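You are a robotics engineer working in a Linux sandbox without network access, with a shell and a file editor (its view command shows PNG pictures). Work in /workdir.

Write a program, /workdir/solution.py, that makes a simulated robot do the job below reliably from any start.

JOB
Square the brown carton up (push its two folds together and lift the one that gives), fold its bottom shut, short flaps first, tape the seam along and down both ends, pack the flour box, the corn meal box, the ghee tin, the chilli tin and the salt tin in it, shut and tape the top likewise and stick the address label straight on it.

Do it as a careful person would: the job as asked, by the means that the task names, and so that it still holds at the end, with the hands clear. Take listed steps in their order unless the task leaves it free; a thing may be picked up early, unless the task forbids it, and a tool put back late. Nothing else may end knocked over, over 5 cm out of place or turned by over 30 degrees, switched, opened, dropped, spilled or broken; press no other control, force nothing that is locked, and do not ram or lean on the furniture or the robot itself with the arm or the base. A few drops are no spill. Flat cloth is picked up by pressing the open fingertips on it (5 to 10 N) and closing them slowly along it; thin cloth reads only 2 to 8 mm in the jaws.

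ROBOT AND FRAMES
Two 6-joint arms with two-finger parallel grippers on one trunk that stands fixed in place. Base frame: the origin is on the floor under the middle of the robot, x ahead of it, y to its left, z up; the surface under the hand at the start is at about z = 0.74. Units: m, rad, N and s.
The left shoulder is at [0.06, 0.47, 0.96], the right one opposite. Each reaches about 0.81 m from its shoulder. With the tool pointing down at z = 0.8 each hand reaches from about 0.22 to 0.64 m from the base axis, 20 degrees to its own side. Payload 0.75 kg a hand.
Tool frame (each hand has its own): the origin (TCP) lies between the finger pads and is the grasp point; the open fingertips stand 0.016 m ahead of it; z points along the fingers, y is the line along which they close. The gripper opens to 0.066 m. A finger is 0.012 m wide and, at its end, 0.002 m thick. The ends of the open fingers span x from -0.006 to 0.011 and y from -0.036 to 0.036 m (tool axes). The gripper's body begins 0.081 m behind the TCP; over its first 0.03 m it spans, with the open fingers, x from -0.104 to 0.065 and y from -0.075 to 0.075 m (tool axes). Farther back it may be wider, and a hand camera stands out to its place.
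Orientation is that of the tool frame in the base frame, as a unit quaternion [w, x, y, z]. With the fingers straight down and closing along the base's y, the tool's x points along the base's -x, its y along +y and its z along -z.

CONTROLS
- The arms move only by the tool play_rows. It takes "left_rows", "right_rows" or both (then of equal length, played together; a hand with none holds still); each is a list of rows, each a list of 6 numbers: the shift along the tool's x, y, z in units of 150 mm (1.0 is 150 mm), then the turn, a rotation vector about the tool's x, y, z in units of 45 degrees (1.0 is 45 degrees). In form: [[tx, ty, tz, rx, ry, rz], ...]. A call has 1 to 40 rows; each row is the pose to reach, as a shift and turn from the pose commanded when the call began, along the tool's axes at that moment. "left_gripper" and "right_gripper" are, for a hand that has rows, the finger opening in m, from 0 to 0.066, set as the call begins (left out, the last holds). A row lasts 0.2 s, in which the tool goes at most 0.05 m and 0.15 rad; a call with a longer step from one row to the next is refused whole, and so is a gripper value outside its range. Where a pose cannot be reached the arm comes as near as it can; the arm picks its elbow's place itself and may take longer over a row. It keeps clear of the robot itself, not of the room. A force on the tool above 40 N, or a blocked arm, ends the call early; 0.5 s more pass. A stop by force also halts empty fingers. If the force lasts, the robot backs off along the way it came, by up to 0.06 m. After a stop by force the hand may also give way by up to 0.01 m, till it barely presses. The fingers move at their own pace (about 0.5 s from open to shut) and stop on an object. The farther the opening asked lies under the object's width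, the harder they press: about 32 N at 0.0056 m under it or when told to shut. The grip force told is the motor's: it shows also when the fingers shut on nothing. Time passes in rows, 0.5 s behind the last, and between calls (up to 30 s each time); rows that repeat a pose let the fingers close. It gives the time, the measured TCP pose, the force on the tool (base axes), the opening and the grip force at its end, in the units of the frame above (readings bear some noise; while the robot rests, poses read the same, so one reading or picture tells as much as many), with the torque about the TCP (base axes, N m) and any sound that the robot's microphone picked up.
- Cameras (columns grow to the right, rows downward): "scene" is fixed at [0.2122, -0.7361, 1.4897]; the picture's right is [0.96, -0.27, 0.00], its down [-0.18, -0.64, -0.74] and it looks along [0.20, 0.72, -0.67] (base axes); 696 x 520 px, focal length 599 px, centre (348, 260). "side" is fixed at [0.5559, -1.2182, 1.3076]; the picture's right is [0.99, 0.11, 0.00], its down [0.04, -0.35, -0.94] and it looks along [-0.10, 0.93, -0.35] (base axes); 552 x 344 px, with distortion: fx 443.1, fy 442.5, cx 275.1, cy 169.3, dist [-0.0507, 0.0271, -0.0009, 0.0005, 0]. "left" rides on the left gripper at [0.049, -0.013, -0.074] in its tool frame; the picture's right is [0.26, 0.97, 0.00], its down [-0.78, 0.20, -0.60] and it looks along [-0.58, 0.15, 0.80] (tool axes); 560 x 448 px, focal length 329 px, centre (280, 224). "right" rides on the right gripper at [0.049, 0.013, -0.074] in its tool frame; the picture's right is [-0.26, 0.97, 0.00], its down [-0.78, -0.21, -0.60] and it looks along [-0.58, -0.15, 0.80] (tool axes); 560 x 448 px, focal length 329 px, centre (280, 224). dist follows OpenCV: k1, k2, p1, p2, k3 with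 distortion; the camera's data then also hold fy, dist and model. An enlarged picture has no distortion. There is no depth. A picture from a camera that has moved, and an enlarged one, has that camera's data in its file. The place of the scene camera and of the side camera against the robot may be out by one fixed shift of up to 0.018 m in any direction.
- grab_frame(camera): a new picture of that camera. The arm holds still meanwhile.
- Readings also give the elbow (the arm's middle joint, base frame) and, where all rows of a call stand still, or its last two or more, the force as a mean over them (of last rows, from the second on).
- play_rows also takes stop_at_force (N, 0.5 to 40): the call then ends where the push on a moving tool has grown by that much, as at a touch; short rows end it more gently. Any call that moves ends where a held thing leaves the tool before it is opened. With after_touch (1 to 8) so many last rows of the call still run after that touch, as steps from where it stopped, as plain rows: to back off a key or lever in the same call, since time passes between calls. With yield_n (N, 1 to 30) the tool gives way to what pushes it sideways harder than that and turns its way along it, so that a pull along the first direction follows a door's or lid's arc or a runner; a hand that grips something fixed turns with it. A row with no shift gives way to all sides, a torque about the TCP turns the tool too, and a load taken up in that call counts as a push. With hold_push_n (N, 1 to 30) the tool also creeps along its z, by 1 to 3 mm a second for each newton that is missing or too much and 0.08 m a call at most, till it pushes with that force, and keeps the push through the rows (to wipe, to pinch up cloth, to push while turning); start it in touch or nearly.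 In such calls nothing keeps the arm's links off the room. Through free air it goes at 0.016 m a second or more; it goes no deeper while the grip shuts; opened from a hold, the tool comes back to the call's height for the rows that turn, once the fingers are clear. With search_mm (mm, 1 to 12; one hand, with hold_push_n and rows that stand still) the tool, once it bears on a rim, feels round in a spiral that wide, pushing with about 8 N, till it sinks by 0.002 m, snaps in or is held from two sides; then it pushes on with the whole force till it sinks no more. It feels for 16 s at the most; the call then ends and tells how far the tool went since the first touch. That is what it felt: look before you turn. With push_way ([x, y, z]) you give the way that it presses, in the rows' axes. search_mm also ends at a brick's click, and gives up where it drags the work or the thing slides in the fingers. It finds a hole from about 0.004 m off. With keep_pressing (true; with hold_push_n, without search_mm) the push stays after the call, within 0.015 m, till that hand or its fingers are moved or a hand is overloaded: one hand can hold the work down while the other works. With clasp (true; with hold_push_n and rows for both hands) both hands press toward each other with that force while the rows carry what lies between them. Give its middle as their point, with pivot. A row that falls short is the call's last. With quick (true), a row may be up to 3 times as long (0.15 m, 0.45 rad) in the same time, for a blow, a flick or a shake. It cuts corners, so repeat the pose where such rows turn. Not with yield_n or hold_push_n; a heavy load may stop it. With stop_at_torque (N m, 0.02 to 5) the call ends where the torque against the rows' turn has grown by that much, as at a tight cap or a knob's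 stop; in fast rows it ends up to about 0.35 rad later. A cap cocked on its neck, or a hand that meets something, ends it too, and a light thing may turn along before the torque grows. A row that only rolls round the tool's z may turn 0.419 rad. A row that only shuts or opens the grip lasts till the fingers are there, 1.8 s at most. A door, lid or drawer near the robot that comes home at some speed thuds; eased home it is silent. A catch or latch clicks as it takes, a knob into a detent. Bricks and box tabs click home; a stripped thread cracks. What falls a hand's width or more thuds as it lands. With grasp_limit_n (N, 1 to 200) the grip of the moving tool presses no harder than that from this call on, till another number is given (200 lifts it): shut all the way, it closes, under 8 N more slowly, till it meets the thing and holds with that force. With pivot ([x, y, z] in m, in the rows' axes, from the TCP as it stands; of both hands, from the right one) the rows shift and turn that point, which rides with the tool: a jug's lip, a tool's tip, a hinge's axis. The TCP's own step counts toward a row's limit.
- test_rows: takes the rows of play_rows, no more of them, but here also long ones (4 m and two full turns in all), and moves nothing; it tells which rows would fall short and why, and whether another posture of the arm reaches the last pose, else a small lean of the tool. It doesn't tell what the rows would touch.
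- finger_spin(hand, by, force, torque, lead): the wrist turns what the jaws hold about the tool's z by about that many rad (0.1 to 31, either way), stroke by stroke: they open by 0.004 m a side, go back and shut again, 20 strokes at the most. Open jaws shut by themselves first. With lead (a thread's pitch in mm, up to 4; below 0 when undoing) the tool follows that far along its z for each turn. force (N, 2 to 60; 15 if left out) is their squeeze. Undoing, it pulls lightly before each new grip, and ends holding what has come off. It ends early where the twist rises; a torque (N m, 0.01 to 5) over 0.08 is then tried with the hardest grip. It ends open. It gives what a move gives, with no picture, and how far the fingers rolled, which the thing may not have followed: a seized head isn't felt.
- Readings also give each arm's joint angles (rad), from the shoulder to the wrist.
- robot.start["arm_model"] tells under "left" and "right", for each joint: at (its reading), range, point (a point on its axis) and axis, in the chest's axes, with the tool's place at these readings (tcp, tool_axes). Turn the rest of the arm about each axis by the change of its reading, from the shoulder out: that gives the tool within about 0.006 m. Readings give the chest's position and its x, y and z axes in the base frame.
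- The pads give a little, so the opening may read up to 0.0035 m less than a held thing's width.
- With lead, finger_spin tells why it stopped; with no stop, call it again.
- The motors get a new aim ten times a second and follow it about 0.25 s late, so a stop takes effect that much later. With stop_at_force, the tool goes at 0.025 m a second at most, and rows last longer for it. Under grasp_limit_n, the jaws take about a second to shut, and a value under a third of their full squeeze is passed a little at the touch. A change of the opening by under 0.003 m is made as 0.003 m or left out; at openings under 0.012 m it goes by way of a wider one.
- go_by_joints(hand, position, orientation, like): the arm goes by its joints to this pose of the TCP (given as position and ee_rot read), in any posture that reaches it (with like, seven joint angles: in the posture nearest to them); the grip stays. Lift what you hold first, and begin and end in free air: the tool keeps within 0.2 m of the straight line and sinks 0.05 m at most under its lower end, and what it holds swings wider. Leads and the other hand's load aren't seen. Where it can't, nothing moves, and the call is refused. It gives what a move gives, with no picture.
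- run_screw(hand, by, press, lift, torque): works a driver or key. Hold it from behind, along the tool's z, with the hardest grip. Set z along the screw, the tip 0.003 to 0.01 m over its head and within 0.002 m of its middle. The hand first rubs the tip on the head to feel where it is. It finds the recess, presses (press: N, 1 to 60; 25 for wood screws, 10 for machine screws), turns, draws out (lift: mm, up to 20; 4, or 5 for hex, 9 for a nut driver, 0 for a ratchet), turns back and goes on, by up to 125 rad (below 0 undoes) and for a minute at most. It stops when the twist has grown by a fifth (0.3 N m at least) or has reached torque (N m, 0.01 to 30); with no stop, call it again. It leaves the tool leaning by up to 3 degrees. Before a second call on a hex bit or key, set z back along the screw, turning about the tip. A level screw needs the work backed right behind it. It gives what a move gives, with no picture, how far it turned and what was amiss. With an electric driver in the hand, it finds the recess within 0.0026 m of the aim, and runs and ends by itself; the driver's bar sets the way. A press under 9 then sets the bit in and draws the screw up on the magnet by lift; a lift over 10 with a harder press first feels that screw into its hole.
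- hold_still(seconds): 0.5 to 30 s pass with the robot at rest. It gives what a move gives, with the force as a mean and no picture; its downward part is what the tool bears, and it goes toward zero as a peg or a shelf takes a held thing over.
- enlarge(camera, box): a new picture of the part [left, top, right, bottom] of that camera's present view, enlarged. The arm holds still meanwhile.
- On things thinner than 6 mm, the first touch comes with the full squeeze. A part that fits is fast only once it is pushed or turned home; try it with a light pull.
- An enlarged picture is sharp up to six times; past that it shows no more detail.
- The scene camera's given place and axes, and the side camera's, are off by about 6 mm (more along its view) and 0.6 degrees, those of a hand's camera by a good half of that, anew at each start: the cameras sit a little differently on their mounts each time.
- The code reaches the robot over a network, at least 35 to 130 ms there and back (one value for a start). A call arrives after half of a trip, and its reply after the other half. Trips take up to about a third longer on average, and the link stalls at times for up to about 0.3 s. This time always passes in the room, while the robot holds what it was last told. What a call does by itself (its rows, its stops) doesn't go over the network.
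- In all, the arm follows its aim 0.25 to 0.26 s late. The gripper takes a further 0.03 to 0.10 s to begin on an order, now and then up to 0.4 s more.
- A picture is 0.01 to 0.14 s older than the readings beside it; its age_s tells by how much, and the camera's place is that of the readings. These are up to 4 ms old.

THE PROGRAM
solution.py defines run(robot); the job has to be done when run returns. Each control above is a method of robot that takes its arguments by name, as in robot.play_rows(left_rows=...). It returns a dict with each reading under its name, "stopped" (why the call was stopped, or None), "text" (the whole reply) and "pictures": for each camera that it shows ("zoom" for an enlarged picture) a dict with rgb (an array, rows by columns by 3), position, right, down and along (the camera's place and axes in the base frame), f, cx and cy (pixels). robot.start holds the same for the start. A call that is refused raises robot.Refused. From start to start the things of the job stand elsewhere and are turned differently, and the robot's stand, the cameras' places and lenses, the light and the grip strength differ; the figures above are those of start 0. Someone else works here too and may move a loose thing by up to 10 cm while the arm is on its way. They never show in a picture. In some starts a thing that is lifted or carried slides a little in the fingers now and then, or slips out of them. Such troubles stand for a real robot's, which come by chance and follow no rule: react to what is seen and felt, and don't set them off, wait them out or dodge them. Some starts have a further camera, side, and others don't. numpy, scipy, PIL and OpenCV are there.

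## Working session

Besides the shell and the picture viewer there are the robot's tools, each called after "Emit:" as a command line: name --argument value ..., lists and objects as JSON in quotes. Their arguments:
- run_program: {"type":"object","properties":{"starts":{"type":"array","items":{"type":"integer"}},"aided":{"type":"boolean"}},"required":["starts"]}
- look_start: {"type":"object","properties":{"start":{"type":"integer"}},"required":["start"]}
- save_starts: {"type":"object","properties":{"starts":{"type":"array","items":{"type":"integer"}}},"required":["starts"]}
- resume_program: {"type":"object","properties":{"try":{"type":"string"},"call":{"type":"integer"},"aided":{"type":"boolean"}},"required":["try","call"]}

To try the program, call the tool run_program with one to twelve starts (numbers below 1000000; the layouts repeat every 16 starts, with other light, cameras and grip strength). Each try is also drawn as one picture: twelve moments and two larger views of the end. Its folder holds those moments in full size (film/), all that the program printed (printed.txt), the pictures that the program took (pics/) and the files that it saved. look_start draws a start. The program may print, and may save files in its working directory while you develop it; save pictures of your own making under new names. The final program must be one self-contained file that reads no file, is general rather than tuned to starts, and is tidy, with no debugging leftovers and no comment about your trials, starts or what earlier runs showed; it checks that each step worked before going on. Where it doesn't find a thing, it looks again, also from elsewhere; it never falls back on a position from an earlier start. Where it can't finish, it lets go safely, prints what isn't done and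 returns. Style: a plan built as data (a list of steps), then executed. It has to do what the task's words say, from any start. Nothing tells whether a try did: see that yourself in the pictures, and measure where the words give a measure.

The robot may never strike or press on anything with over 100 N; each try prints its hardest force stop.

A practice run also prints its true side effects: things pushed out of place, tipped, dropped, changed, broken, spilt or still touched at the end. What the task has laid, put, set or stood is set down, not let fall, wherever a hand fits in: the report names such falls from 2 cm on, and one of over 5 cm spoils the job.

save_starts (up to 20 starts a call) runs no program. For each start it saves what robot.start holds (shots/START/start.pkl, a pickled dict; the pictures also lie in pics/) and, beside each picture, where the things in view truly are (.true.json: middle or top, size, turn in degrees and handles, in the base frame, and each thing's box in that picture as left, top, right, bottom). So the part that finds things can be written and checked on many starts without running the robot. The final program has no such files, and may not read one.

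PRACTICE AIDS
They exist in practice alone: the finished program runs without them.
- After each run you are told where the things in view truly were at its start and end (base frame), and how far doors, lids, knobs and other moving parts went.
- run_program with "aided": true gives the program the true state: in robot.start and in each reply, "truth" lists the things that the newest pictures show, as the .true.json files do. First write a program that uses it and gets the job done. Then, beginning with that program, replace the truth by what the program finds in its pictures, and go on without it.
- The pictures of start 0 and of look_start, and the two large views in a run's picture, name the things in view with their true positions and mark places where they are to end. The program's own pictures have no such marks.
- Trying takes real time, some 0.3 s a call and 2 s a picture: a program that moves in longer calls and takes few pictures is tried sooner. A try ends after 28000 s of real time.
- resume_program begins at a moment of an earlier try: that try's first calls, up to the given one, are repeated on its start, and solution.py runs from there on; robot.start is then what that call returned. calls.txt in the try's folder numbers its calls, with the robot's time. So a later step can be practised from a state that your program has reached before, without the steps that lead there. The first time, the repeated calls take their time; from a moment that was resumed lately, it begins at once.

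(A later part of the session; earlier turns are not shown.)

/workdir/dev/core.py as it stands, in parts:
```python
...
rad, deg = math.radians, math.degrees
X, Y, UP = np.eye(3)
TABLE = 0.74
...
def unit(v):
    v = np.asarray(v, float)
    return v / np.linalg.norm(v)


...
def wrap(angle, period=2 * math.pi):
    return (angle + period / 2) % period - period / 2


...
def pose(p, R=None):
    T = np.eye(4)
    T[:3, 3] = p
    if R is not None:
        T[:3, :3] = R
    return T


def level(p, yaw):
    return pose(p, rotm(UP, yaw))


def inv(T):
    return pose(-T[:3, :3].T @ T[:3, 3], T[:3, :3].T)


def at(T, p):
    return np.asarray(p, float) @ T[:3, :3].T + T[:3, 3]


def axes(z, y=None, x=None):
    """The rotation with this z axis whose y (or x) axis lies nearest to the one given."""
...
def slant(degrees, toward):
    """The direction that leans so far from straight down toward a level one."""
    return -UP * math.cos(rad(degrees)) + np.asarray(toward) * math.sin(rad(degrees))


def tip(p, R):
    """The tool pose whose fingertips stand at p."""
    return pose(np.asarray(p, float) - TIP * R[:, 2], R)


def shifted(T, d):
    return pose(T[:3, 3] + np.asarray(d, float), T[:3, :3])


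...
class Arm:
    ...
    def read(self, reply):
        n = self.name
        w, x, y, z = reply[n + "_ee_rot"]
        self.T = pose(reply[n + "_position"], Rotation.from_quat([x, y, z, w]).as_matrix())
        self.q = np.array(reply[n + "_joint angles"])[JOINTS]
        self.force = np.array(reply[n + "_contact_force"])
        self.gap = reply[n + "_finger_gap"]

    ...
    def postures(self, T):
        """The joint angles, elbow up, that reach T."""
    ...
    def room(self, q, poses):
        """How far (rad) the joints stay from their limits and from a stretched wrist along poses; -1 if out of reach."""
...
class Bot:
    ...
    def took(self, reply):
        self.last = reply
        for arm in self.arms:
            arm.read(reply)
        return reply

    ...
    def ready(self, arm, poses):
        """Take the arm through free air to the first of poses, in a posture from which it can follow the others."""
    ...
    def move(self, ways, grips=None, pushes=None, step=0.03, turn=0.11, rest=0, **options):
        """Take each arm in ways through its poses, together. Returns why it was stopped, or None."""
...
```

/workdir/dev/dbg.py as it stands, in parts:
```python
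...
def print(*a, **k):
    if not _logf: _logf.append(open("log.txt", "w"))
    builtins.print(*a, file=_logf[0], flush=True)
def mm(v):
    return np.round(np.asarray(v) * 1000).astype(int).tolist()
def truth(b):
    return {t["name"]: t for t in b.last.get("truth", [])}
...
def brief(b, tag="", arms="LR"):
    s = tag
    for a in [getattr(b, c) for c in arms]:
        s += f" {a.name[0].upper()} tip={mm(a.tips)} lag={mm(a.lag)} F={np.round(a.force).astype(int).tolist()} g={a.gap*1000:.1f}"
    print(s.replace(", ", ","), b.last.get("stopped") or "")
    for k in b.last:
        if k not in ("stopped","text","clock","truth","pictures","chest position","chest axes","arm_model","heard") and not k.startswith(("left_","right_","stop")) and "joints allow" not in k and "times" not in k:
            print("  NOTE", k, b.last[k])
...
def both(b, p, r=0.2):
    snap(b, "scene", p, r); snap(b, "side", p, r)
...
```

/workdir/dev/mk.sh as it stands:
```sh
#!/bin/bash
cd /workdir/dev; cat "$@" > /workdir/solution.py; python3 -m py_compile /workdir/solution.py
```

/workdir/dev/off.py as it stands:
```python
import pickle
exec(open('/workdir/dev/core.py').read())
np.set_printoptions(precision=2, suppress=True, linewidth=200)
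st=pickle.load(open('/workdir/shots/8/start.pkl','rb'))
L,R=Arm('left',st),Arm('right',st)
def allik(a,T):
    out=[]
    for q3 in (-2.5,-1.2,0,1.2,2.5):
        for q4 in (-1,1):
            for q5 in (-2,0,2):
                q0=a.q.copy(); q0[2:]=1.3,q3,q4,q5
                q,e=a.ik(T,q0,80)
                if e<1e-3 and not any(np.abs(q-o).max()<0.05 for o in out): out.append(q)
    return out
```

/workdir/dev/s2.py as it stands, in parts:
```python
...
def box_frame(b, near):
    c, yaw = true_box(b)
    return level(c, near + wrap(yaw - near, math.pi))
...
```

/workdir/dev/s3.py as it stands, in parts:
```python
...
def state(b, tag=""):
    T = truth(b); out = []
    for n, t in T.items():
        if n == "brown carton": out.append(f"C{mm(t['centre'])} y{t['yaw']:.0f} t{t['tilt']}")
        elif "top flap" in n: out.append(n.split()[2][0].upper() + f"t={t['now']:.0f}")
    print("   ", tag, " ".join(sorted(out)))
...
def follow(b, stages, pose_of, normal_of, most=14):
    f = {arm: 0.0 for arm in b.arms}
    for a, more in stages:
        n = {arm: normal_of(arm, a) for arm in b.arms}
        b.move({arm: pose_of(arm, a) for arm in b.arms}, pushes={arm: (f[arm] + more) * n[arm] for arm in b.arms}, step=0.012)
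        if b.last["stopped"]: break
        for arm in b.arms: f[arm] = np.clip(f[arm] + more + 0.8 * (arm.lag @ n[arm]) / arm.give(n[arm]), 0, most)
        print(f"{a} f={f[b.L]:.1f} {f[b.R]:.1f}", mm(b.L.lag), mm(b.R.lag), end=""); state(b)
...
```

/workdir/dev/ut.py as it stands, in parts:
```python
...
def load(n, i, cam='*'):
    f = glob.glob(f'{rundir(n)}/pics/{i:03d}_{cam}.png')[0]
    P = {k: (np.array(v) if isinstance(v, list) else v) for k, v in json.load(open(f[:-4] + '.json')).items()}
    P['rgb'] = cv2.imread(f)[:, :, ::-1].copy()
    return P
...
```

View /workdir/start0/pics/000_scene.png

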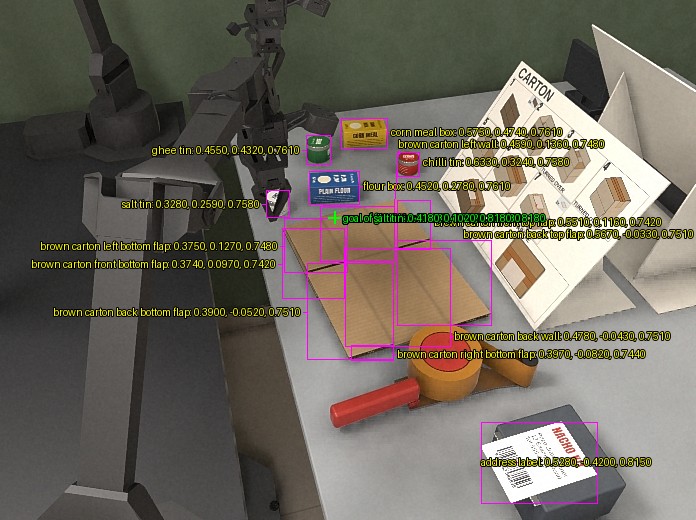

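```bash
cd /workdir/dev; cat topv.py; cat > tab.py <<'E'
import json,glob,numpy as np
for s in range(16):
    T={}
    for f in glob.glob(f'/workdir/shots/{s}/pics/*.true.json'):
        d=json.load(open(f)); d=d if isinstance(d,list) else d.get('things',d)
        for t in d: T[t['name']]=t
    out=f'{s:2d}'
    for n,k in (('brown carton','C'),('red tape gun','G'),('address label','Lb'),('carton leaflet','Bd'),('flour box','F'),('corn meal box','M'),('ghee tin','g'),('chilli tin','c'),('salt tin','s')):
        t=T.get(n)
        if t is None: out+=f' {k}?'; continue
        c=t.get('centre') or t.get('top')
        out+=f" {k}({c[0]*1000:.0f},{c[1]*1000:.0f}"+(f",{t['yaw']:.0f})" if k[0] in 'CGLBFM' else ')')
    print(out, [n for n in T if not any(w in n for w in ('carton','gun','label','box','tin'))])
E
python3 tab.py; cat /workdir/runs/038*/log.txt | cut -c1-150 | head -20
```

```text
from ut import *
import math
ims=[]
for i in range(16):
    s=pickle.load(open(f'../shots/{i}/start.pkl','rb'))
    P={k:(np.array(v) if isinstance(v,list) else v) for k,v in s['pictures']['scene'].items()}
    res=0.003; o=np.array([0.5,0.1,0.74])
    im=ortho(P,o,[0,-1,0],[1,0,0],1.5,0.85,res)
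    px=lambda p:(int((0.75-(p[1]-o[1]))/res),int((0.425-(p[0]-o[0]))/res))
    for x in np.arange(0.1,0.91,0.1): cv2.line(im,px((x,0.85)),px((x,-0.65)),(255,255,0) if abs(x-.4)<.01 else (90,90,90),1)
    for y in np.arange(-0.6,0.81,0.2): cv2.line(im,px((0.1,y)),px((0.92,y)),(255,255,0) if abs(y)<.01 else (90,90,90),1)
    T={}
    for f in glob.glob(f'../shots/{i}/pics/*.true.json'):
        for t in json.load(open(f))['things']: T[t['name']]=t
    for n,t in T.items():
        if 'size' in t and 'centre' in t:
            c=np.array(t['centre'][:2]); a=math.radians(t['yaw']); ex=np.array([math.cos(a),math.sin(a)]); ey=np.array([-ex[1],ex[0]]); w,h=t['size'][:2]
            if n=='brown carton': c=c+0.075*ex; w,h=0.36,0.255
            if 'tin' in n: cv2.circle(im,px(c),int(w/2/res),(0,255,0),1)
            else: cv2.polylines(im,[np.array([px(c+sx*w/2*ex+sy*h/2*ey) for sx,sy in((1,1),(1,-1),(-1,-1),(-1,1))])],True,(0,255,0),1)
    cv2.putText(im,str(i),(5,20),0,0.7,(255,255,0),2); ims.append(im)
save(np.vstack([np.hstack(ims[r*4:r*4+4]) for r in range(4)]))
 0 C(462,106,-84) G? Lb(528,-420,-88) Bd? F(452,278,-101) M(575,474,-98) g(455,432) c(633,324) s(328,259) []
 1 C? G? Lb(534,-435,-112) Bd? F(620,308,-93) M(731,370,6) g(624,458) c(559,208) s(461,404) []
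 2 C(370,205,-90) G(384,-151,10) Lb(475,-310,-90) Bd? F(495,374,74) M(442,542,-91) g(342,431) c(230,383) s(267,513) []
 3 C(369,206,-80) G(424,-199,0) Lb(431,-408,-61) Bd? F(594,340,102) M(336,544,82) g(608,475) c(525,426) s(286,375) []
 4 C(470,155,-90) G? Lb(575,-360,-90) Bd? F(654,399,-104) M(580,515,138) g(398,312) c(397,517) s(622,294) []
 5 C(470,105,-90) G? Lb(575,-410,-90) Bd? F(597,292,114) M(585,402,-109) g(396,262) c(403,452) s(329,366) []
 6 C(460,141,-104) G? Lb(644,-371,-96) Bd? F(626,404,-100) M(265,304,-10) g(525,344) c(314,462) s(403,332) []
 7 C(419,132,-109) G? Lb(422,-469,-67) Bd? F(393,371,1) M(541,351,-175) g(291,327) c(242,409) s(341,530) []
 8 C(438,176,-90) G? Lb(438,-370,-64) Bd? F(456,448,-35) M(575,519,24) g(298,356) c(446,635) s(280,470) []
 9 C(423,102,-94) G? Lb(620,-430,-112) Bd? F(608,311,-37) M(540,492,10) g(369,281) c(481,382) s? []
10 C(387,111,-110) G? Lb(539,-428,-80) Bd? F(315,455,-58) M(451,340,-175) g(340,303) c(228,221) s(568,326) []
11 C(469,183,-81) G? Lb(637,-327,-85) Bd? F(587,405,154) M(614,587,156) g(444,489) c(460,574) s(392,374) []
12 C(478,88,-170) G(515,-269,-1) Lb(428,-421,-100) Bd? F(501,315,-61) M(394,485,35) g(350,370) c(609,354) s(268,235) []
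13 C(486,102,-93) G? Lb(602,-427,-113) Bd? F(455,362,-10) M(603,507,-128) g(462,255) c(333,277) s(327,361) []
14 C(520,205,-90) G(534,-151,10) Lb(625,-310,-90) Bd? F(652,369,-37) M(653,546,9) g(374,515) c(564,565) s(346,404) []
15 C(384,122,-64) G? Lb(491,-431,-87) Bd? F(608,331,-108) M(592,470,-7) g(478,466) c(363,296) s(333,382) []
[0.4215 0.0435 0.866 ] [0.1166 0.9932 0.    ]
 L tip=[431,123,880] lag=[0,1,0] F=[10,-13,4] g=0.0 R tip=[413,-38,882] lag=[-1,0,-2] F=[15,20,2] g=0.0 
    at 150 Bb=-2 C[344, 52, 866] y-97 t90 L=90 Lb=153 Lt=0 R=90 Rb=141 Rt=-1
    held 10 Bb=-2 C[344, 52, 866] y-97 t90 L=90 Lb=152 Lt=0 R=90 Rb=142 Rt=-1
    off Bb=-2 C[344, 54, 866] y-97 t90 Fb=-2 L=89 Lb=92 Lt=0 R=89 Rb=86
 L tip=[432,125,880] lag=[-1,-1,0] F=[13,-14,2] g=0.0 R tip=[413,-38,881] lag=[-1,0,-1] F=[15,20,2] g=0.0 
    at 150 Bb=-2 C[344, 54, 866] y-97 t90 L=89 Lb=153 Lt=0 R=89 Rb=145 Rt=-1
    held 30 Bb=-1 C[343, 55, 866] y-96 t90 L=89 Lb=153 Lt=0 R=89 Rb=144 Rt=-1
    off Bb=-1 C[344, 56, 866] y-97 t90 Fb=-2 L=89 Lb=93 Lt=0 R=89 Rb=88
 L tip=[428,125,880] lag=[4,9,-5] F=[11,-16,3] g=0.0 R tip=[408,-40,880] lag=[3,-7,-6] F=[16,22,3] g=0.0 
    at 165 Bb=-1 C[341, 55, 866] y-97 t90 L=88 Lb=152 Lt=0 R=89 Rb=148 Rt=-1
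    held 30 Bb=-1 C[338, 55, 866] y-97 t90 L=88 Lb=152 Lt=0 R=88 Rb=148 Rt=-1
    off Bb=-1 C[342, 57, 866] y-97 t90 Fb=-1 L=88 Lb=93 Lt=0 R=88 Rb=89
```

```bash
cd /workdir/dev; cat ut.py; python3 topv.py
```

```text
import json, glob, cv2, numpy as np, pickle, os
def rundir(n):
    runs = sorted(glob.glob('/workdir/runs/*'))
    return runs[n] if n < 0 else glob.glob(f'/workdir/runs/{n:03d}_*')[0]
def load(n, i, cam='*'):
    f = glob.glob(f'{rundir(n)}/pics/{i:03d}_{cam}.png')[0]
    P = {k: (np.array(v) if isinstance(v, list) else v) for k, v in json.load(open(f[:-4] + '.json')).items()}
    P['rgb'] = cv2.imread(f)[:, :, ::-1].copy()
    return P
def back(P, uv, z):
    d = P['along'] + (uv[0] - P['cx']) / P['f'] * P['right'] + (uv[1] - P['cy']) / P['f'] * P['down']
    return P['position'] + d * (z - P['position'][2]) / d[2]
def ortho(P, o, ex, ey, w, h, res):
    u, v = np.meshgrid(np.arange(-w / 2, w / 2, res), np.arange(h / 2, -h / 2, -res))
    d = np.asarray(o) + u[..., None] * np.asarray(ex) + v[..., None] * np.asarray(ey) - P['position']
    z = d @ P['along']
    return cv2.remap(P['rgb'], (P['cx'] + P['f'] * (d @ P['right']) / z).astype('f4'), (P['cy'] + P['f'] * (d @ P['down']) / z).astype('f4'), cv2.INTER_CUBIC)
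def grid(im, w, h, res, step=0.01):
    im = im.copy(); o = im.copy()
    for k in range(-int(w / 2 / step), int(w / 2 / step) + 1):
        x = int((k * step + w / 2) / res); cv2.line(o, (x, 0), (x, im.shape[0]), (0, 255, 255) if k % 5 else (255, 255, 0), 1)
        if k % 5 == 0: cv2.putText(im, f'{k*step*1000:.0f}', (x + 2, 12), 0, 0.4, (255, 255, 255), 1)
    for k in range(-int(h / 2 / step), int(h / 2 / step) + 1):
        y = int((h / 2 - k * step) / res); cv2.line(o, (0, y), (im.shape[1], y), (0, 255, 255) if k % 5 else (255, 255, 0), 1)
        if k % 5 == 0: cv2.putText(im, f'{k*step*1000:.0f}', (2, y - 2), 0, 0.4, (255, 255, 255), 1)
    return cv2.addWeighted(im, 0.75, o, 0.25, 0)
def save(im, f='/tmp/m.png'):
    cv2.imwrite(f, im[:, :, ::-1] if im.ndim == 3 else im)
```

View /tmp/m.png

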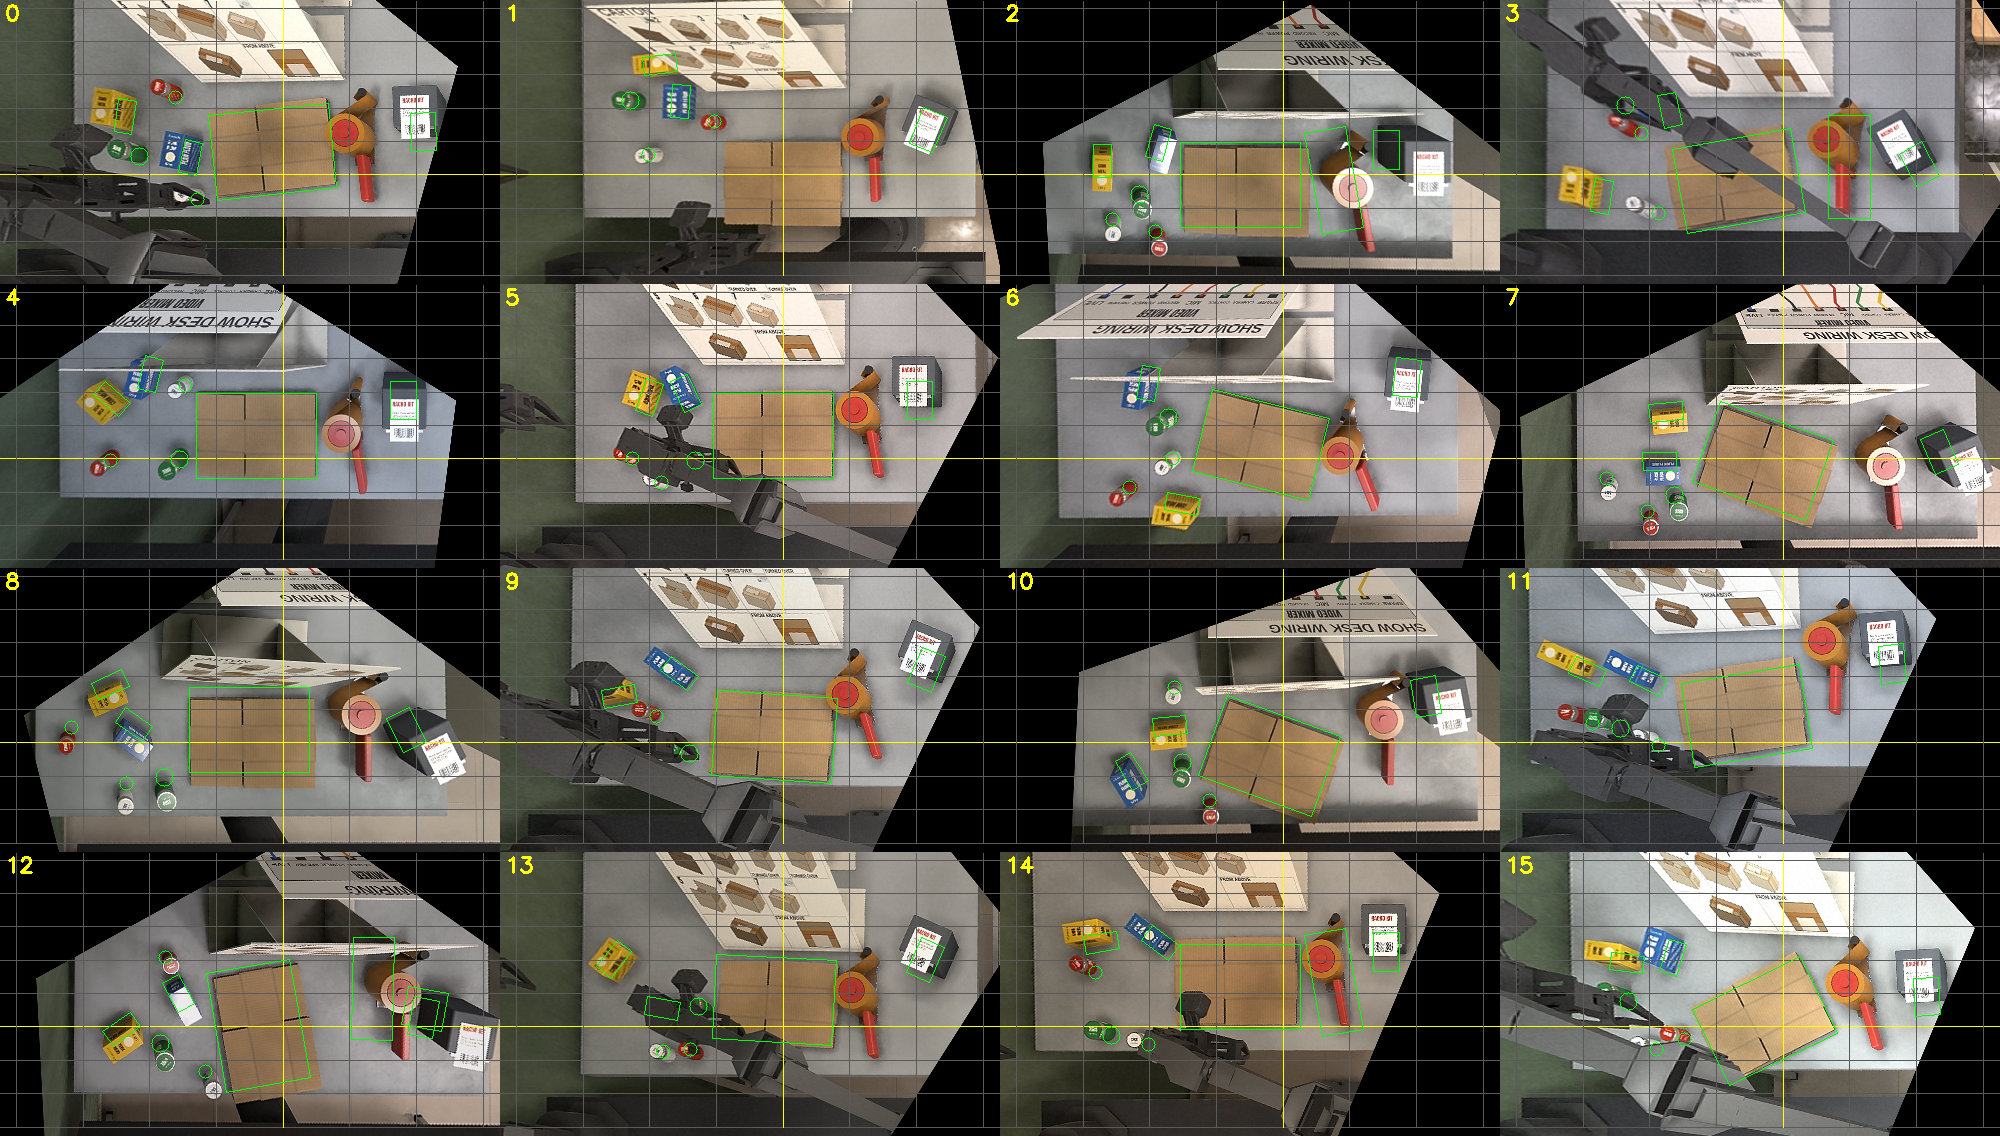

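```bash
cd /workdir/dev; cat > s4.py <<'E'

def top_hand(arm, kind, a):
    """Outward normal, hinge distance, sideways offset and hand orientation for a top flap at angle a."""
    if kind == "long":
        o = -arm.side * Y
        return o, 0.075, 0.032 * arm.side * X, axes(slant(np.interp(a, [-12, 20, 70], [0, 20, 28]), -o), x=o)
    o = arm.side * X
    if arm.side > 0:
        return o, 0.105, -0.01 * Y, axes(slant(np.interp(a, [-12, 10, 120], [5, 25, 15]), -X), x=-Y)
    return o, 0.105, -0.01 * Y, axes(unit(slant(22, -Y) + 0.1 * X), x=Y)
def on_flap(B, rim, arm, kind, a, off=0.005):
    o, h, aside, R = top_hand(arm, kind, a); t = rad(a)
    if a > 0:
        r = np.interp(a, [30, 90], [0.062, 0.05 if kind == "long" else 0.045])
        p = rim * UP + h * o + r * (math.cos(t) * UP - math.sin(t) * o) + off * (math.sin(t) * UP + math.cos(t) * o)
    else:
        p = (rim + 0.077 * math.cos(t) - 0.016) * UP + (h - 0.077 * math.sin(t) + off + 0.003) * o
    return B @ tip(p + aside, R)
def in_flap(B, rim, arm, kind, a, off=0.004):
    o, h, aside, R = top_hand(arm, kind, 20); t = rad(a)
    if kind == "long":
        R, aside = axes(slant(38, -o), x=o), 0 * X
        off += max(0, 0.017 * math.tan(rad(38 + a)))
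    r = np.interp(-a, [90, 125], [0.06, 0.055])
    return B @ tip(rim * UP + h * o + r * (math.cos(t) * UP - math.sin(t) * o) - off * (math.sin(t) * UP + math.cos(t) * o) + aside, R)
def splay2(b, B, rim, kind, upto):
    P = lambda arm, a, off=0.004: in_flap(B, rim, arm, kind, a, off)
    def normal(arm, a):
        t = rad(min(a, -38 if kind == "long" else -20)); return B[:3, :3] @ (math.sin(t) * UP + math.cos(t) * top_hand(arm, kind, 0)[0])
    for arm in b.arms: b.ready(arm, [shifted(P(arm, 0, 0.028), 0.06 * UP)] + [P(arm, a) for a in (0, -45, -90, upto)])
    g = 0.05 if kind == "long" else 0
    b.move({arm: P(arm, 0, 0.028) for arm in b.arms}, grips={b.L: g, b.R: g})
    follow(b, [(-a, m) for a, m in ((0, 1), (8, 3), (16, 1), (25, 0), (35, 0), (48, 0), (62, 0), (76, 0), (90, 0), (102, 0), (114, 0), (125, 0)) if a <= -upto], P, normal)
    b.move({arm: [P(arm, -80), P(arm, -50, 0.015), shifted(P(arm, -40, 0.02), 0.08 * UP)] for arm in b.arms}, step=0.02); state(b, "off")
def item(b, name):
    t = truth(b)[name]
    return level([*t["centre"][:2], TABLE], rad(t["yaw"]))
GOODS = {"flour box": (0.054, 0.042), "corn meal box": (0.054, 0.042), "ghee tin": (0.054, 0.042), "chilli tin": (0.046, 0.036), "salt tin": (0.046, 0.036)}
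def pack(b, B, name, s, y, lean, along=0.0):
    L = b.L; w, h = GOODS[name]
    I = item(b, name); p = I[:3, 3]
    out = math.atan2(p[1] - 0.47, p[0] - 0.06)
    yaw = math.atan2(I[1, 1], I[0, 1]) if "box" in name else out
    I = level(p, out + wrap(yaw - out, math.pi) + math.pi)
    H = tip([along, 0, h - 0.022], axes(slant(lean, -X), x=X))
    goal = B @ pose([s, y, 0.0072])
    b.ready(L, [shifted(I @ H, 0.10 * UP), I @ H, shifted(I @ H, 0.2 * UP), shifted(goal @ H, 0.2 * UP), goal @ H])
    b.move({L: shifted(I @ H, 0.04 * UP)}, grips={L: 0.066}); brief(b, "over", "L")
    b.move({L: I @ H}, step=0.01); brief(b, "at", "L")
    b.move({}, grips={L: 0}, rest=4, grasp_limit_n=12); brief(b, "shut", "L"); print(b.last["left_gripper_force"])
    b.move({L: shifted(I @ H, 0.2 * UP)}, rest=2); brief(b, "up", "L")
    t = truth(b).get(name); print(t and (mm(at(inv(L.T @ inv(H)), t["centre"])), t["yaw"], t["tilt"]))
    b.move({L: [shifted(goal @ H, 0.2 * UP), shifted(goal @ H, 0.06 * UP)]}); brief(b, "above", "L")
    b.move({L: shifted(goal @ H, 0.002 * UP)}, step=0.01); brief(b, "in", "L"); state(b)
    t = truth(b).get(name); print(t and (mm(at(inv(B), t["centre"])), round(deg(wrap(rad(t["yaw"]) - math.atan2(B[1, 1], B[0, 1]), math.pi))), t["tilt"]))
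    b.move({}, grips={L: L.gap + 0.008}, rest=2)
    b.move({L: shifted(goal @ H, 0.05 * UP)}, step=0.015); b.move({L: shifted(goal @ H, 0.2 * UP)}); state(b)
    t = truth(b).get(name); print(t and (mm(at(inv(B), t["centre"])), round(deg(wrap(rad(t["yaw"]) - math.atan2(B[1, 1], B[0, 1]), math.pi))), t["tilt"]))
E
cat > e24.py <<'E'
RESUME = 53
def main(b):
    b.took(b.robot.hold_still(seconds=0.5))
    B = box_frame(b, rad(150))
    splay2(b, B, 0.1025, "long", -125)
    B = box_frame(b, rad(150))
    splay2(b, B, 0.099, "short", -102)
    b.move({b.R: b.R.park, b.L: b.L.park})
    B = box_frame(b, rad(150))
    for name, s, y, lean, al in (("flour box", -0.043, 0.034, 15, 0.01), ("corn meal box", -0.043, -0.034, 15, 0.01), ("ghee tin", 0.068, 0, 0, 0), ("chilli tin", 0.035, 0.04, 0, 0), ("salt tin", 0.035, -0.04, 0, 0)):
        print("==", name); pack(b, B, name, s, y, lean, al)
        B = box_frame(b, rad(150))
    b.move({b.L: b.L.park}); both(b, at(B, 0.1 * UP), 0.2)
E
./mk.sh core.py dbg.py s1.py s2.py s3.py s4.py e24.py
```

```text
(no output)
```

Emit:
resume_program --try "053_start8" --call 194 --aided true

```text
start 8: the program ran to its end; ended at 393 s after 2 calls; force stops 0; side effects: none; picture: runs/060_start8/film.png
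truly, at the start (base frame, m): brown carton middle [0.438, 0.176, 0.742], turned -90.0 degrees; flour box middle [0.456, 0.448, 0.761], turned -35.0 degrees; brown carton inside top [0.394, 0.176, 0.818], turned -90.0 degrees; corn meal box middle [0.575, 0.519, 0.761], turned 24.0 degrees; ghee tin middle [0.298, 0.356, 0.761], turned -72.0 degrees; chilli tin middle [0.446, 0.635, 0.758], turned -171.0 degrees; salt tin middle [0.28, 0.47, 0.758], turned 159.0 degrees; address label middle [0.438, -0.37, 0.815], turned -64.0 degrees; brown carton back bottom flap middle [0.35, 0.026, 0.751], turned to 0.0 degrees (shut 90.0, open 0.0); brown carton right bottom flap middle [0.354, -0.004, 0.744], turned to -0.0 degrees (shut 90.0, open 0.0); brown carton front bottom flap middle [0.349, 0.176, 0.742], turned to 0.0 degrees (shut 90.0, open 0.0); brown carton back wall middle [0.439, 0.026, 0.751], turned to 178.0 degrees (shut 90.0, open 0.0); brown carton left bottom flap middle [0.353, 0.206, 0.748], turned to 0.0 degrees (shut 90.0, open 0.0); brown carton right wall middle [0.439, -0.004, 0.744], turned to 2.0 degrees (shut 90.0, open 0.0); brown carton left wall middle [0.438, 0.206, 0.748], turned to 2.0 degrees (shut 90.0, open 0.0); brown carton back top flap middle [0.527, 0.026, 0.751], turned to 0.0 degrees (shut 90.0, open 0.0)
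truly, at the end (base frame, m): brown carton middle [0.355, -0.032, 0.792], turned 146.0 degrees; flour box middle [0.456, 0.448, 0.761], turned -35.0 degrees; corn meal box middle [0.575, 0.519, 0.761], turned 24.0 degrees; ghee tin middle [0.298, 0.356, 0.761], turned -72.0 degrees; chilli tin middle [0.446, 0.635, 0.758], turned -171.0 degrees; salt tin middle [0.28, 0.47, 0.758], turned 159.0 degrees; address label middle [0.438, -0.37, 0.815], turned -64.0 degrees; brown carton back top flap middle [0.453, 0.123, 0.867], turned to -51.1 degrees (shut 90.0, open 0.0); brown carton front top flap middle [0.339, -0.055, 0.869], turned to -46.9 degrees (shut 90.0, open 0.0); brown carton right top flap middle [0.308, 0.093, 0.877], turned to 1.2 degrees (shut 90.0, open 0.0); brown carton left top flap middle [0.485, -0.028, 0.877], turned to -1.5 degrees (shut 90.0, open 0.0); brown carton back wall middle [0.437, 0.098, 0.792], turned to 92.2 degrees (shut 90.0, open 0.0); brown carton right wall middle [0.307, 0.093, 0.792], turned to 87.8 degrees (shut 90.0, open 0.0); brown carton left wall middle [0.484, -0.027, 0.792], turned to 87.8 degrees (shut 90.0, open 0.0); brown carton back bottom flap middle [0.415, 0.067, 0.742], turned to 90.3 degrees (shut 90.0, open 0.0); brown carton right bottom flap middle [0.34, 0.073, 0.746], turned to 90.0 degrees (shut 90.0, open 0.0)
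truly, parts that move: brown carton back bottom flap turns from 90 (shut) to 0 (open) degrees: 0 at the start, 0 to 90.3 on the way, 90.3 at the end; brown carton right bottom flap turns from 90 (shut) to 0 (open) degrees: -0 at the start, -0 to 90 on the way, 90 at the end; brown carton front bottom flap turns from 90 (shut) to 0 (open) degrees: 0 at the start, 0 to 90.3 on the way, 90.3 at the end; brown carton back wall turns from 90 (shut) to 0 (open) degrees: 178 at the start, 92.2 to 178 on the way, 92.2 at the end; brown carton left bottom flap turns from 90 (shut) to 0 (open) degrees: 0 at the start, 0 to 0 on the way, 0 at the end; brown carton right wall turns from 90 (shut) to 0 (open) degrees: 2 at the start, 2 to 87.8 on the way, 87.8 at the end; brown carton left wall turns from 90 (shut) to 0 (open) degrees: 2 at the start, 2 to 87.8 on the way, 87.8 at the end; brown carton back top flap turns from 90 (shut) to 0 (open) degrees: 0 at the start, -51.1 to 0 on the way, -51.1 at the end
EXC 0, -45, -90, upto)])
                       ~~~~~~~^^^^^^^^^^^^^^^^^^^^^^^^^^^^^^^^^^^^^^^^^^^^^^^^^^^^^^^^^^^^^^^^^^^^^^^^^^^^^^^^^^^^^^^^
  File "solution.py", line 260, in ready
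    raise Trouble(f"the {arm.name} arm cannot reach its work")
<run_path>.Trouble: the right arm cannot reach its work
```

```bash
cd /workdir/dev; ./lg 140
```

```text
resumed at 390.8 390.9
Traceback (most recent call last):
  File "solution.py", line 393, in run
    main(b)
    ~~~~^^^
  File "solution.py", line 695, in main
    splay2(b, B, 0.1025, "long", -125)
    ~~~~~~^^^^^^^^^^^^^^^^^^^^^^^^^^^^
  File "solution.py", line 662, in splay2
    for arm in b.arms: b.ready(arm, [shifted(P(arm, 0, 0.028), 0.06 * UP)] + [P(arm, a) for a in (0, -45, -90, upto)])
                       ~~~~~~~^^^^^^^^^^^^^^^^^^^^^^^^^^^^^^^^^^^^^^^^^^^^^^^^^^^^^^^^^^^^^^^^^^^^^^^^^^^^^^^^^^^^^^^^
  File "solution.py", line 260, in ready
    raise Trouble(f"the {arm.name} arm cannot reach its work")
<run_path>.Trouble: the right arm cannot reach its work
```

```bash
cd /workdir/dev; cat > r3.py <<'E'
exec(open('off.py').read()); exec(open('s4.py').read())
def wd(a,T): return np.linalg.norm(at(T,[0,0,-0.2])-[0.06,0.47*a.side,0.96])
def show(a,Ts,tag):
    best=max([(a.room(q,Ts),tuple(q)) for q in a.postures(Ts[0])] or [(-2,())])
    print(tag,a.name,round(best[0],2),np.array(best[1]),'wd',round(max(wd(a,T) for T in Ts),3))
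for c in ([0.395,0.033],[0.36,0.01],[0.41,-0.01]):
  B=level([*c,TABLE],rad(148))
  for lean in (15,22,28,38):
    for a in (L,R):
        o=-a.side*Y
        Ts=[B@tip(0.1025*UP+0.075*o+0.06*(math.cos(t)*UP-math.sin(t)*o),axes(slant(lean,-o),x=o)) for t in np.radians([10,-45,-90,-125])]
        show(a,Ts,f'{c} {lean}')
  for a in (L,R): show(a,[in_flap(B,0.099,a,'short',x) for x in (10,-45,-102)],'short')
E
python3 r3.py
```

```text
[0.395, 0.033] 15 left 0.49 [ 0.7   0.64  1.12  0.26  1.35 -1.48] wd 0.542
[0.395, 0.033] 15 right 0.65 [ 0.98  0.5   1.36  0.01  1.02 -0.04] wd 0.507
[0.395, 0.033] 22 left 0.48 [ 0.65  0.63  1.16  0.39  1.33 -1.57] wd 0.537
[0.395, 0.033] 22 right 0.45 [ 0.97  0.43  1.51  0.02  0.82 -0.05] wd 0.48
[0.395, 0.033] 28 left 0.46 [ 0.61  0.63  1.19  0.5   1.33 -1.64] wd 0.533
[0.395, 0.033] 28 right 0.28 [ 0.97  0.38  1.62  0.03  0.65 -0.06] wd 0.458
[0.395, 0.033] 38 left 0.42 [ 0.55  0.65  1.22  0.68  1.34 -1.77] wd 0.528
[0.395, 0.033] 38 right -1.0 [ 0.97  0.32  1.8   0.07  0.37 -0.1 ] wd 0.422
short left 0.47 [ 1.06  0.21  1.87 -0.3   0.71 -0.88] wd 0.406
short right 0.29 [ 0.77  0.77  0.93  0.21  1.1  -0.28] wd 0.578
[0.36, 0.01] 15 left 0.54 [ 0.78  0.59  1.19  0.26  1.3  -1.42] wd 0.532
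[0.36, 0.01] 15 right 0.57 [ 1.01  0.38  1.56  0.    0.94 -0.  ] wd 0.47
[0.36, 0.01] 22 left 0.53 [ 0.73  0.58  1.24  0.4   1.27 -1.51] wd 0.525
[0.36, 0.01] 22 right 0.38 [ 1.01  0.31  1.69  0.    0.76 -0.  ] wd 0.444
[0.36, 0.01] 28 left 0.52 [ 0.69  0.58  1.28  0.51  1.26 -1.6 ] wd 0.52
[0.36, 0.01] 28 right 0.21 [ 1.01  0.26  1.8   0.    0.59 -0.  ] wd 0.421
[0.36, 0.01] 38 left 0.48 [ 0.63  0.6   1.33  0.7   1.25 -1.74] wd 0.512
[0.36, 0.01] 38 right 0.02 [ 1.01  0.21  1.96 -0.    0.31 -0.  ] wd 0.385
short left 0.53 [ 1.16  0.23  1.85 -0.35  0.75 -0.75] wd 0.411
short right 0.47 [ 0.79  0.6   1.23  0.22  0.97 -0.3 ] wd 0.537
[0.41, -0.01] 15 left 0.35 [ 0.74  0.82  0.78  0.26  1.49 -1.4 ] wd 0.58
[0.41, -0.01] 15 right 0.6 [ 0.9   0.42  1.5   0.04  0.97 -0.13] wd 0.482
[0.41, -0.01] 22 left 0.35 [ 0.7   0.8   0.85  0.38  1.45 -1.47] wd 0.574
[0.41, -0.01] 22 right 0.41 [ 0.89  0.35  1.63  0.06  0.78 -0.16] wd 0.456
[0.41, -0.01] 28 left 0.34 [ 0.66  0.8   0.89  0.49  1.42 -1.54] wd 0.57
[0.41, -0.01] 28 right 0.25 [ 0.88  0.3   1.74  0.1   0.62 -0.2 ] wd 0.434
[0.41, -0.01] 38 left 0.3 [ 0.6   0.8   0.95  0.67  1.4  -1.65] wd 0.563
[0.41, -0.01] 38 right -1.0 [ 0.87  0.25  1.9   0.26  0.34 -0.35] wd 0.398
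short left 0.54 [ 1.08  0.34  1.67 -0.29  0.78 -0.88] wd 0.449
short right 0.35 [ 0.7   0.69  1.07  0.24  1.06 -0.38] wd 0.564
```

```bash
cd /workdir/dev; python3 - <<'E'
s=open('s4.py').read()
s=s.replace("""        R, aside = axes(slant(38, -o), x=o), 0 * X
        off += max(0, 0.017 * math.tan(rad(38 + a)))""","""        R = axes(slant(25, -o) - 0.15 * X * (arm.side > 0), x=o)
        off += max(0, 0.017 * math.tan(rad(25 + a)))""").replace('-38 if kind == "long" else -20','-25 if kind == "long" else -20')
open('s4.py','w').write(s)
E
./mk.sh core.py dbg.py s1.py s2.py s3.py s4.py e24.py
```

```text
(no output)
```

Emit:
resume_program --try "053_start8" --call 194 --aided true

```text
start 8: the program ran to its end; ended at 545 s after 87 calls; force stops 0; side effects: none; picture: runs/061_start8/film.png
truly, at the start (base frame, m): brown carton middle [0.438, 0.176, 0.742], turned -90.0 degrees; flour box middle [0.456, 0.448, 0.761], turned -35.0 degrees; brown carton inside top [0.394, 0.176, 0.818], turned -90.0 degrees; corn meal box middle [0.575, 0.519, 0.761], turned 24.0 degrees; ghee tin middle [0.298, 0.356, 0.761], turned -72.0 degrees; chilli tin middle [0.446, 0.635, 0.758], turned -171.0 degrees; salt tin middle [0.28, 0.47, 0.758], turned 159.0 degrees; address label middle [0.438, -0.37, 0.815], turned -64.0 degrees; brown carton back bottom flap middle [0.35, 0.026, 0.751], turned to 0.0 degrees (shut 90.0, open 0.0); brown carton right bottom flap middle [0.354, -0.004, 0.744], turned to -0.0 degrees (shut 90.0, open 0.0); brown carton front bottom flap middle [0.349, 0.176, 0.742], turned to 0.0 degrees (shut 90.0, open 0.0); brown carton back wall middle [0.439, 0.026, 0.751], turned to 178.0 degrees (shut 90.0, open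 0.0); brown carton left bottom flap middle [0.353, 0.206, 0.748], turned to 0.0 degrees (shut 90.0, open 0.0); brown carton right wall middle [0.439, -0.004, 0.744], turned to 2.0 degrees (shut 90.0, open 0.0); brown carton left wall middle [0.438, 0.206, 0.748], turned to 2.0 degrees (shut 90.0, open 0.0); brown carton back top flap middle [0.527, 0.026, 0.751], turned to 0.0 degrees (shut 90.0, open 0.0)
truly, at the end (base frame, m): brown carton middle [0.345, 0.009, 0.792], turned 142.0 degrees; flour box middle [0.472, 0.541, 0.761], turned -35.0 degrees; corn meal box middle [0.571, 0.519, 0.761], turned 23.0 degrees; ghee tin middle [0.332, 0.123, 0.768], turned -81.0 degrees; chilli tin middle [0.35, 0.053, 0.764], turned 132.0 degrees; salt tin middle [0.4, 0.098, 0.767], turned -131.0 degrees; address label middle [0.438, -0.37, 0.815], turned -64.0 degrees; brown carton right top flap middle [0.283, 0.155, 0.862], turned to -52.4 degrees (shut 90.0, open 0.0); brown carton back top flap middle [0.458, 0.16, 0.859], turned to -65.1 degrees (shut 90.0, open 0.0); label feeder middle [0.461, -0.359, 0.777], turned -64.0 degrees; brown carton right wall middle [0.307, 0.137, 0.792], turned to 87.8 degrees (shut 90.0, open 0.0); brown carton back wall middle [0.436, 0.132, 0.792], turned to 92.2 degrees (shut 90.0, open 0.0); brown carton front top flap middle [0.325, -0.017, 0.863], turned to -58.0 degrees (shut 90.0, open 0.0); brown carton right bottom flap middle [0.338, 0.114, 0.746], turned to 89.9 degrees (shut 90.0, open 0.0); red tape gun middle [0.506, -0.176, 0.769], turned 3.0 degrees; brown carton back bottom flap middle [0.412, 0.103, 0.742], turned to 90.2 degrees (shut 90.0, open 0.0)
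truly, parts that move: brown carton back bottom flap turns from 90 (shut) to 0 (open) degrees: 0 at the start, 0 to 90.3 on the way, 90.2 at the end; brown carton right bottom flap turns from 90 (shut) to 0 (open) degrees: -0 at the start, -0 to 90 on the way, 89.9 at the end; brown carton front bottom flap turns from 90 (shut) to 0 (open) degrees: 0 at the start, 0 to 90.3 on the way, 90.2 at the end; brown carton back wall turns from 90 (shut) to 0 (open) degrees: 178 at the start, 92.2 to 178 on the way, 92.2 at the end; brown carton left bottom flap turns from 90 (shut) to 0 (open) degrees: 0 at the start, 0 to 90 on the way, 89.9 at the end; brown carton right wall turns from 90 (shut) to 0 (open) degrees: 2 at the start, 2 to 87.8 on the way, 87.8 at the end; brown carton left wall turns from 90 (shut) to 0 (open) degrees: 2 at the start, 2 to 87.8 on the way, 87.8 at the end; brown carton back top flap turns from 90 (shut) to 0 (open) degrees: 0 at the start, -127.7 to 0 on the way, -65.1 at the end
```

```bash
cd /workdir/dev; ./lg 140
```

```text
resumed at 390.8 390.9
0 f=0.0 0.0 [-2, -6, 5] [1, 2, 2]
     Bt=-51 C[355, -32, 792] y146 t90 Ft=-47 Lt=-2 Rt=1
-8 f=0.0 0.6 [-9, -12, 7] [1, 3, 4]
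     Bt=-51 C[355, -32, 792] y146 t90 Ft=-47 Lt=-2 Rt=1
-16 f=0.0 0.0 [-2, -4, 6] [1, 2, 3]
     Bt=-51 C[355, -32, 792] y146 t90 Ft=-47 Lt=-2 Rt=1
-25 f=0.0 0.0 [1, -1, 3] [0, 0, 0]
     Bt=-51 C[355, -32, 792] y146 t90 Ft=-47 Lt=-2 Rt=1
-35 f=0.0 0.0 [-1, -2, 0] [1, 0, 0]
     Bt=-51 C[355, -32, 792] y146 t90 Ft=-47 Lt=-2 Rt=1
-48 f=0.5 0.5 [1, 1, -1] [0, -1, -1]
     Bt=-54 C[349, -25, 792] y141 t90 Ft=-50 Lt=-1 Rt=1
-62 f=1.3 1.9 [1, 2, -2] [0, -1, -3]
     Bt=-69 C[349, -25, 792] y141 t90 Ft=-62 Lt=-1 Rt=1
-76 f=2.9 2.9 [2, 4, -2] [0, 0, -2]
     Bt=-83 C[349, -25, 792] y141 t90 Ft=-76 Lt=-1 Rt=1
-90 f=3.9 3.9 [3, 5, -2] [0, 0, -2]
     Bt=-100 C[349, -25, 792] y141 t90 Ft=-90 Lt=-1 Rt=1
-102 f=3.1 3.8 [3, 3, 0] [1, 1, 0]
     Bt=-115 C[349, -25, 792] y141 t90 Ft=-103 Lt=-1 Rt=1
-114 f=2.9 3.4 [1, 2, -1] [1, 1, 1]
     Bt=-128 C[349, -25, 792] y141 t90 Ft=-115 Lt=-1 Rt=1
-125 f=0.7 0.0 [4, 3, 3] [0, 0, 3]
     Bt=-66 C[346, -10, 792] y137 t90 Ft=-58 Lt=-1 Rt=1
    off Bt=-66 C[358, -7, 792] y143 t90 Ft=-52 Lt=-1 Rt=1
0 f=1.2 1.3 [0, 0, 0] [3, -2, 2]
     Bt=-66 C[352, -3, 792] y143 t90 Ft=-52 Lt=-7 Rt=-6
-8 f=2.8 3.4 [2, -1, 2] [-4, 6, 5]
     Bt=-66 C[353, -4, 792] y142 t90 Ft=-52 Lt=-20 Rt=-15
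-16 f=3.1 3.4 [1, 0, 1] [-5, 5, 6]
     Bt=-66 C[353, -4, 792] y142 t90 Ft=-52 Lt=-26 Rt=-20
-25 f=2.8 3.1 [1, 0, 0] [1, 1, 5]
     Bt=-66 C[353, -4, 792] y142 t90 Ft=-52 Lt=-28 Rt=-26
-35 f=2.8 3.5 [0, 0, 0] [4, -2, 2]
     Bt=-66 C[354, -4, 792] y142 t90 Ft=-52 Lt=-33 Rt=-33
-48 f=2.5 3.8 [0, -1, 0] [4, -3, 2]
     Bt=-66 C[354, -3, 792] y142 t90 Ft=-52 Lt=-47 Rt=-44
-62 f=4.1 4.1 [-1, 0, -3] [4, -4, 2]
     Bt=-66 C[354, -3, 792] y142 t90 Ft=-52 Lt=-61 Rt=-55
-76 f=4.8 3.3 [-1, 0, -1] [5, -2, 4]
     Bt=-66 C[354, -4, 792] y142 t90 Lt=-79 Rt=-73
-90 f=6.1 2.1 [-1, 0, -1] [6, -3, 3]
     Bt=-66 C[354, -3, 792] y142 t90 Lt=-94 Rt=-89
-102 f=5.3 1.0 [0, -2, 1] [5, -3, 2]
     Bt=-66 C[354, -3, 792] y142 t90 Lt=-105 Rt=-104
    off Bt=-66 C[354, -3, 792] y142 t90 Ft=-52 Lt=-53 Rt=-53
== flour box
over L tip=[451,440,801] lag=[0,0,-1] F=[3,0,5] g=66.0 
at L tip=[451,440,761] lag=[-1,0,-1] F=[3,-2,4] g=66.0 
shut L tip=[448,441,759] lag=[2,-2,1] F=[-4,1,2] g=0.0 
15.8
up L tip=[448,441,961] lag=[2,-2,-1] F=[1,0,-7] g=0.0 
([-86, -37, -180], -35.0, 0)
above L tip=[401,12,827] lag=[3,0,0] F=[2,-3,4] g=0.0 
in L tip=[401,8,773] lag=[3,4,-4] F=[2,-3,7] g=0.0 
     C[354, -3, 792] y142 t90 Ft=-82 Lt=-53
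([239, -425, 21], -87, 0)
     Bt=-65 C[353, -3, 792] y142 t90 Ft=-58 Lt=-53 Rt=-53
([239, -425, 21], -87, 0)
== corn meal box
over L tip=[569,531,798] lag=[2,-3,2] F=[3,1,4] g=65.7 
at L tip=[570,531,759] lag=[1,-3,1] F=[0,1,4] g=65.7 
shut L tip=[570,531,758] lag=[1,-3,2] F=[1,1,5] g=53.3 
11.3
      STOPPED stopped in row 6 (left hand): the held thing left the tool; the commanded pose is now the  466.1
up L tip=[571,531,876] lag=[0,0,0] F=[-8,-2,-1] g=29.5 stopped in row 6 (left hand): the held thing left the tool; the commanded pose is now
([-1, 5, -94], 23.0, 0)
above L tip=[448,64,832] lag=[-2,1,-5] F=[1,-2,4] g=0.0 
in L tip=[450,64,774] lag=[-4,1,-5] F=[-2,1,6] g=0.0 
     Bt=-66 C[353, -3, 792] y142 t90 Lt=-53
([148, -468, 21], -29, 0)
     Bt=-66 C[353, -3, 792] y142 t90 Ft=-58 Lt=-53 Rt=-53
([148, -468, 21], -29, 0)
== ghee tin
over L tip=[304,356,805] lag=[-6,0,-5] F=[1,-1,4] g=65.4 
at L tip=[306,356,764] lag=[-8,0,-4] F=[2,-1,5] g=65.4 
shut L tip=[306,356,762] lag=[-8,0,-2] F=[0,-2,6] g=53.0 
12.2
up L tip=[300,360,964] lag=[-2,-4,-4] F=[0,0,-8] g=53.0 
([6, -5, 19], -70.0, 2)
above L tip=[349,100,831] lag=[-3,1,-4] F=[1,-2,3] g=53.0 
in L tip=[350,101,773] lag=[-5,0,-3] F=[2,-1,3] g=53.0 
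     Bt=-66 C[353, -3, 792] y142 t90 Ft=-58 Rt=-53
([70, -7, 29], 45, 2)
     Bt=-66 C[353, -3, 792] y142 t90 Ft=-58 Lt=-53 Rt=-53
([70, -8, 28], 45, 0)
== chilli tin
over L tip=[451,637,800] lag=[-5,-2,-6] F=[3,1,4] g=66.0 
at L tip=[452,637,761] lag=[-6,-2,-7] F=[2,2,5] g=66.0 
shut L tip=[452,637,760] lag=[-6,-2,-6] F=[0,1,3] g=45.0 
12.2
up L tip=[448,636,961] lag=[-2,-1,-7] F=[1,0,-8] g=45.0 
([6, 0, 12], -169.0, 1)
above L tip=[348,46,824] lag=[-2,3,-3] F=[1,-2,4] g=45.0 
in L tip=[354,47,772] lag=[-8,2,-9] F=[0,2,10] g=45.0 
     C[346, -10, 792] y143 t89 Ft=-70 Rt=-52
([32, 31, 27], 77, 2)
     Bt=-65 C[343, -14, 792] y142 t90 Ft=-58 Lt=-53 Rt=-52
([29, 34, 25], 75, 9)
== salt tin
over L tip=[286,471,798] lag=[-6,-1,-4] F=[2,0,5] g=66.0 
at L tip=[289,471,757] lag=[-9,-1,-3] F=[2,0,4] g=66.0 
shut L tip=[288,472,757] lag=[-8,-2,-3] F=[2,1,5] g=45.3 
11.1
up L tip=[282,472,958] lag=[-2,-2,-4] F=[1,0,-8] g=45.3 
([8, -4, 16], 161.0, 2)
above L tip=[387,101,827] lag=[-2,1,-6] F=[0,-3,5] g=45.3 
in L tip=[390,99,770] lag=[-5,2,-7] F=[0,-1,9] g=45.0 
     Bt=-65 C[341, 5, 792] y141 t90 Rt=-52
([39, -45, 33], 81, 52)
     Bt=-65 C[345, 9, 792] y142 t90 Ft=-58 Lt=-53 Rt=-52
([21, -47, 27], -3, 90)
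```

```bash
cd /workdir/dev; python3 mont.py l -c 2 -s 0.9 0-1; ls /workdir/runs/061*/pics | head
```

```text
332_scene.json
332_scene.png
333_zoom.json
333_zoom.png
334_side.json
334_side.png
335_zoom.json
335_zoom.pngTraceback (most recent call last):
  File "/workdir/dev/mont.py", line 27, in <module>
    H, W = max(i.shape[0] for i in ims), max(i.shape[1] for i in ims)
           ~~~^^^^^^^^^^^^^^^^^^^^^^^^^
ValueError: max() iterable argument is empty
```

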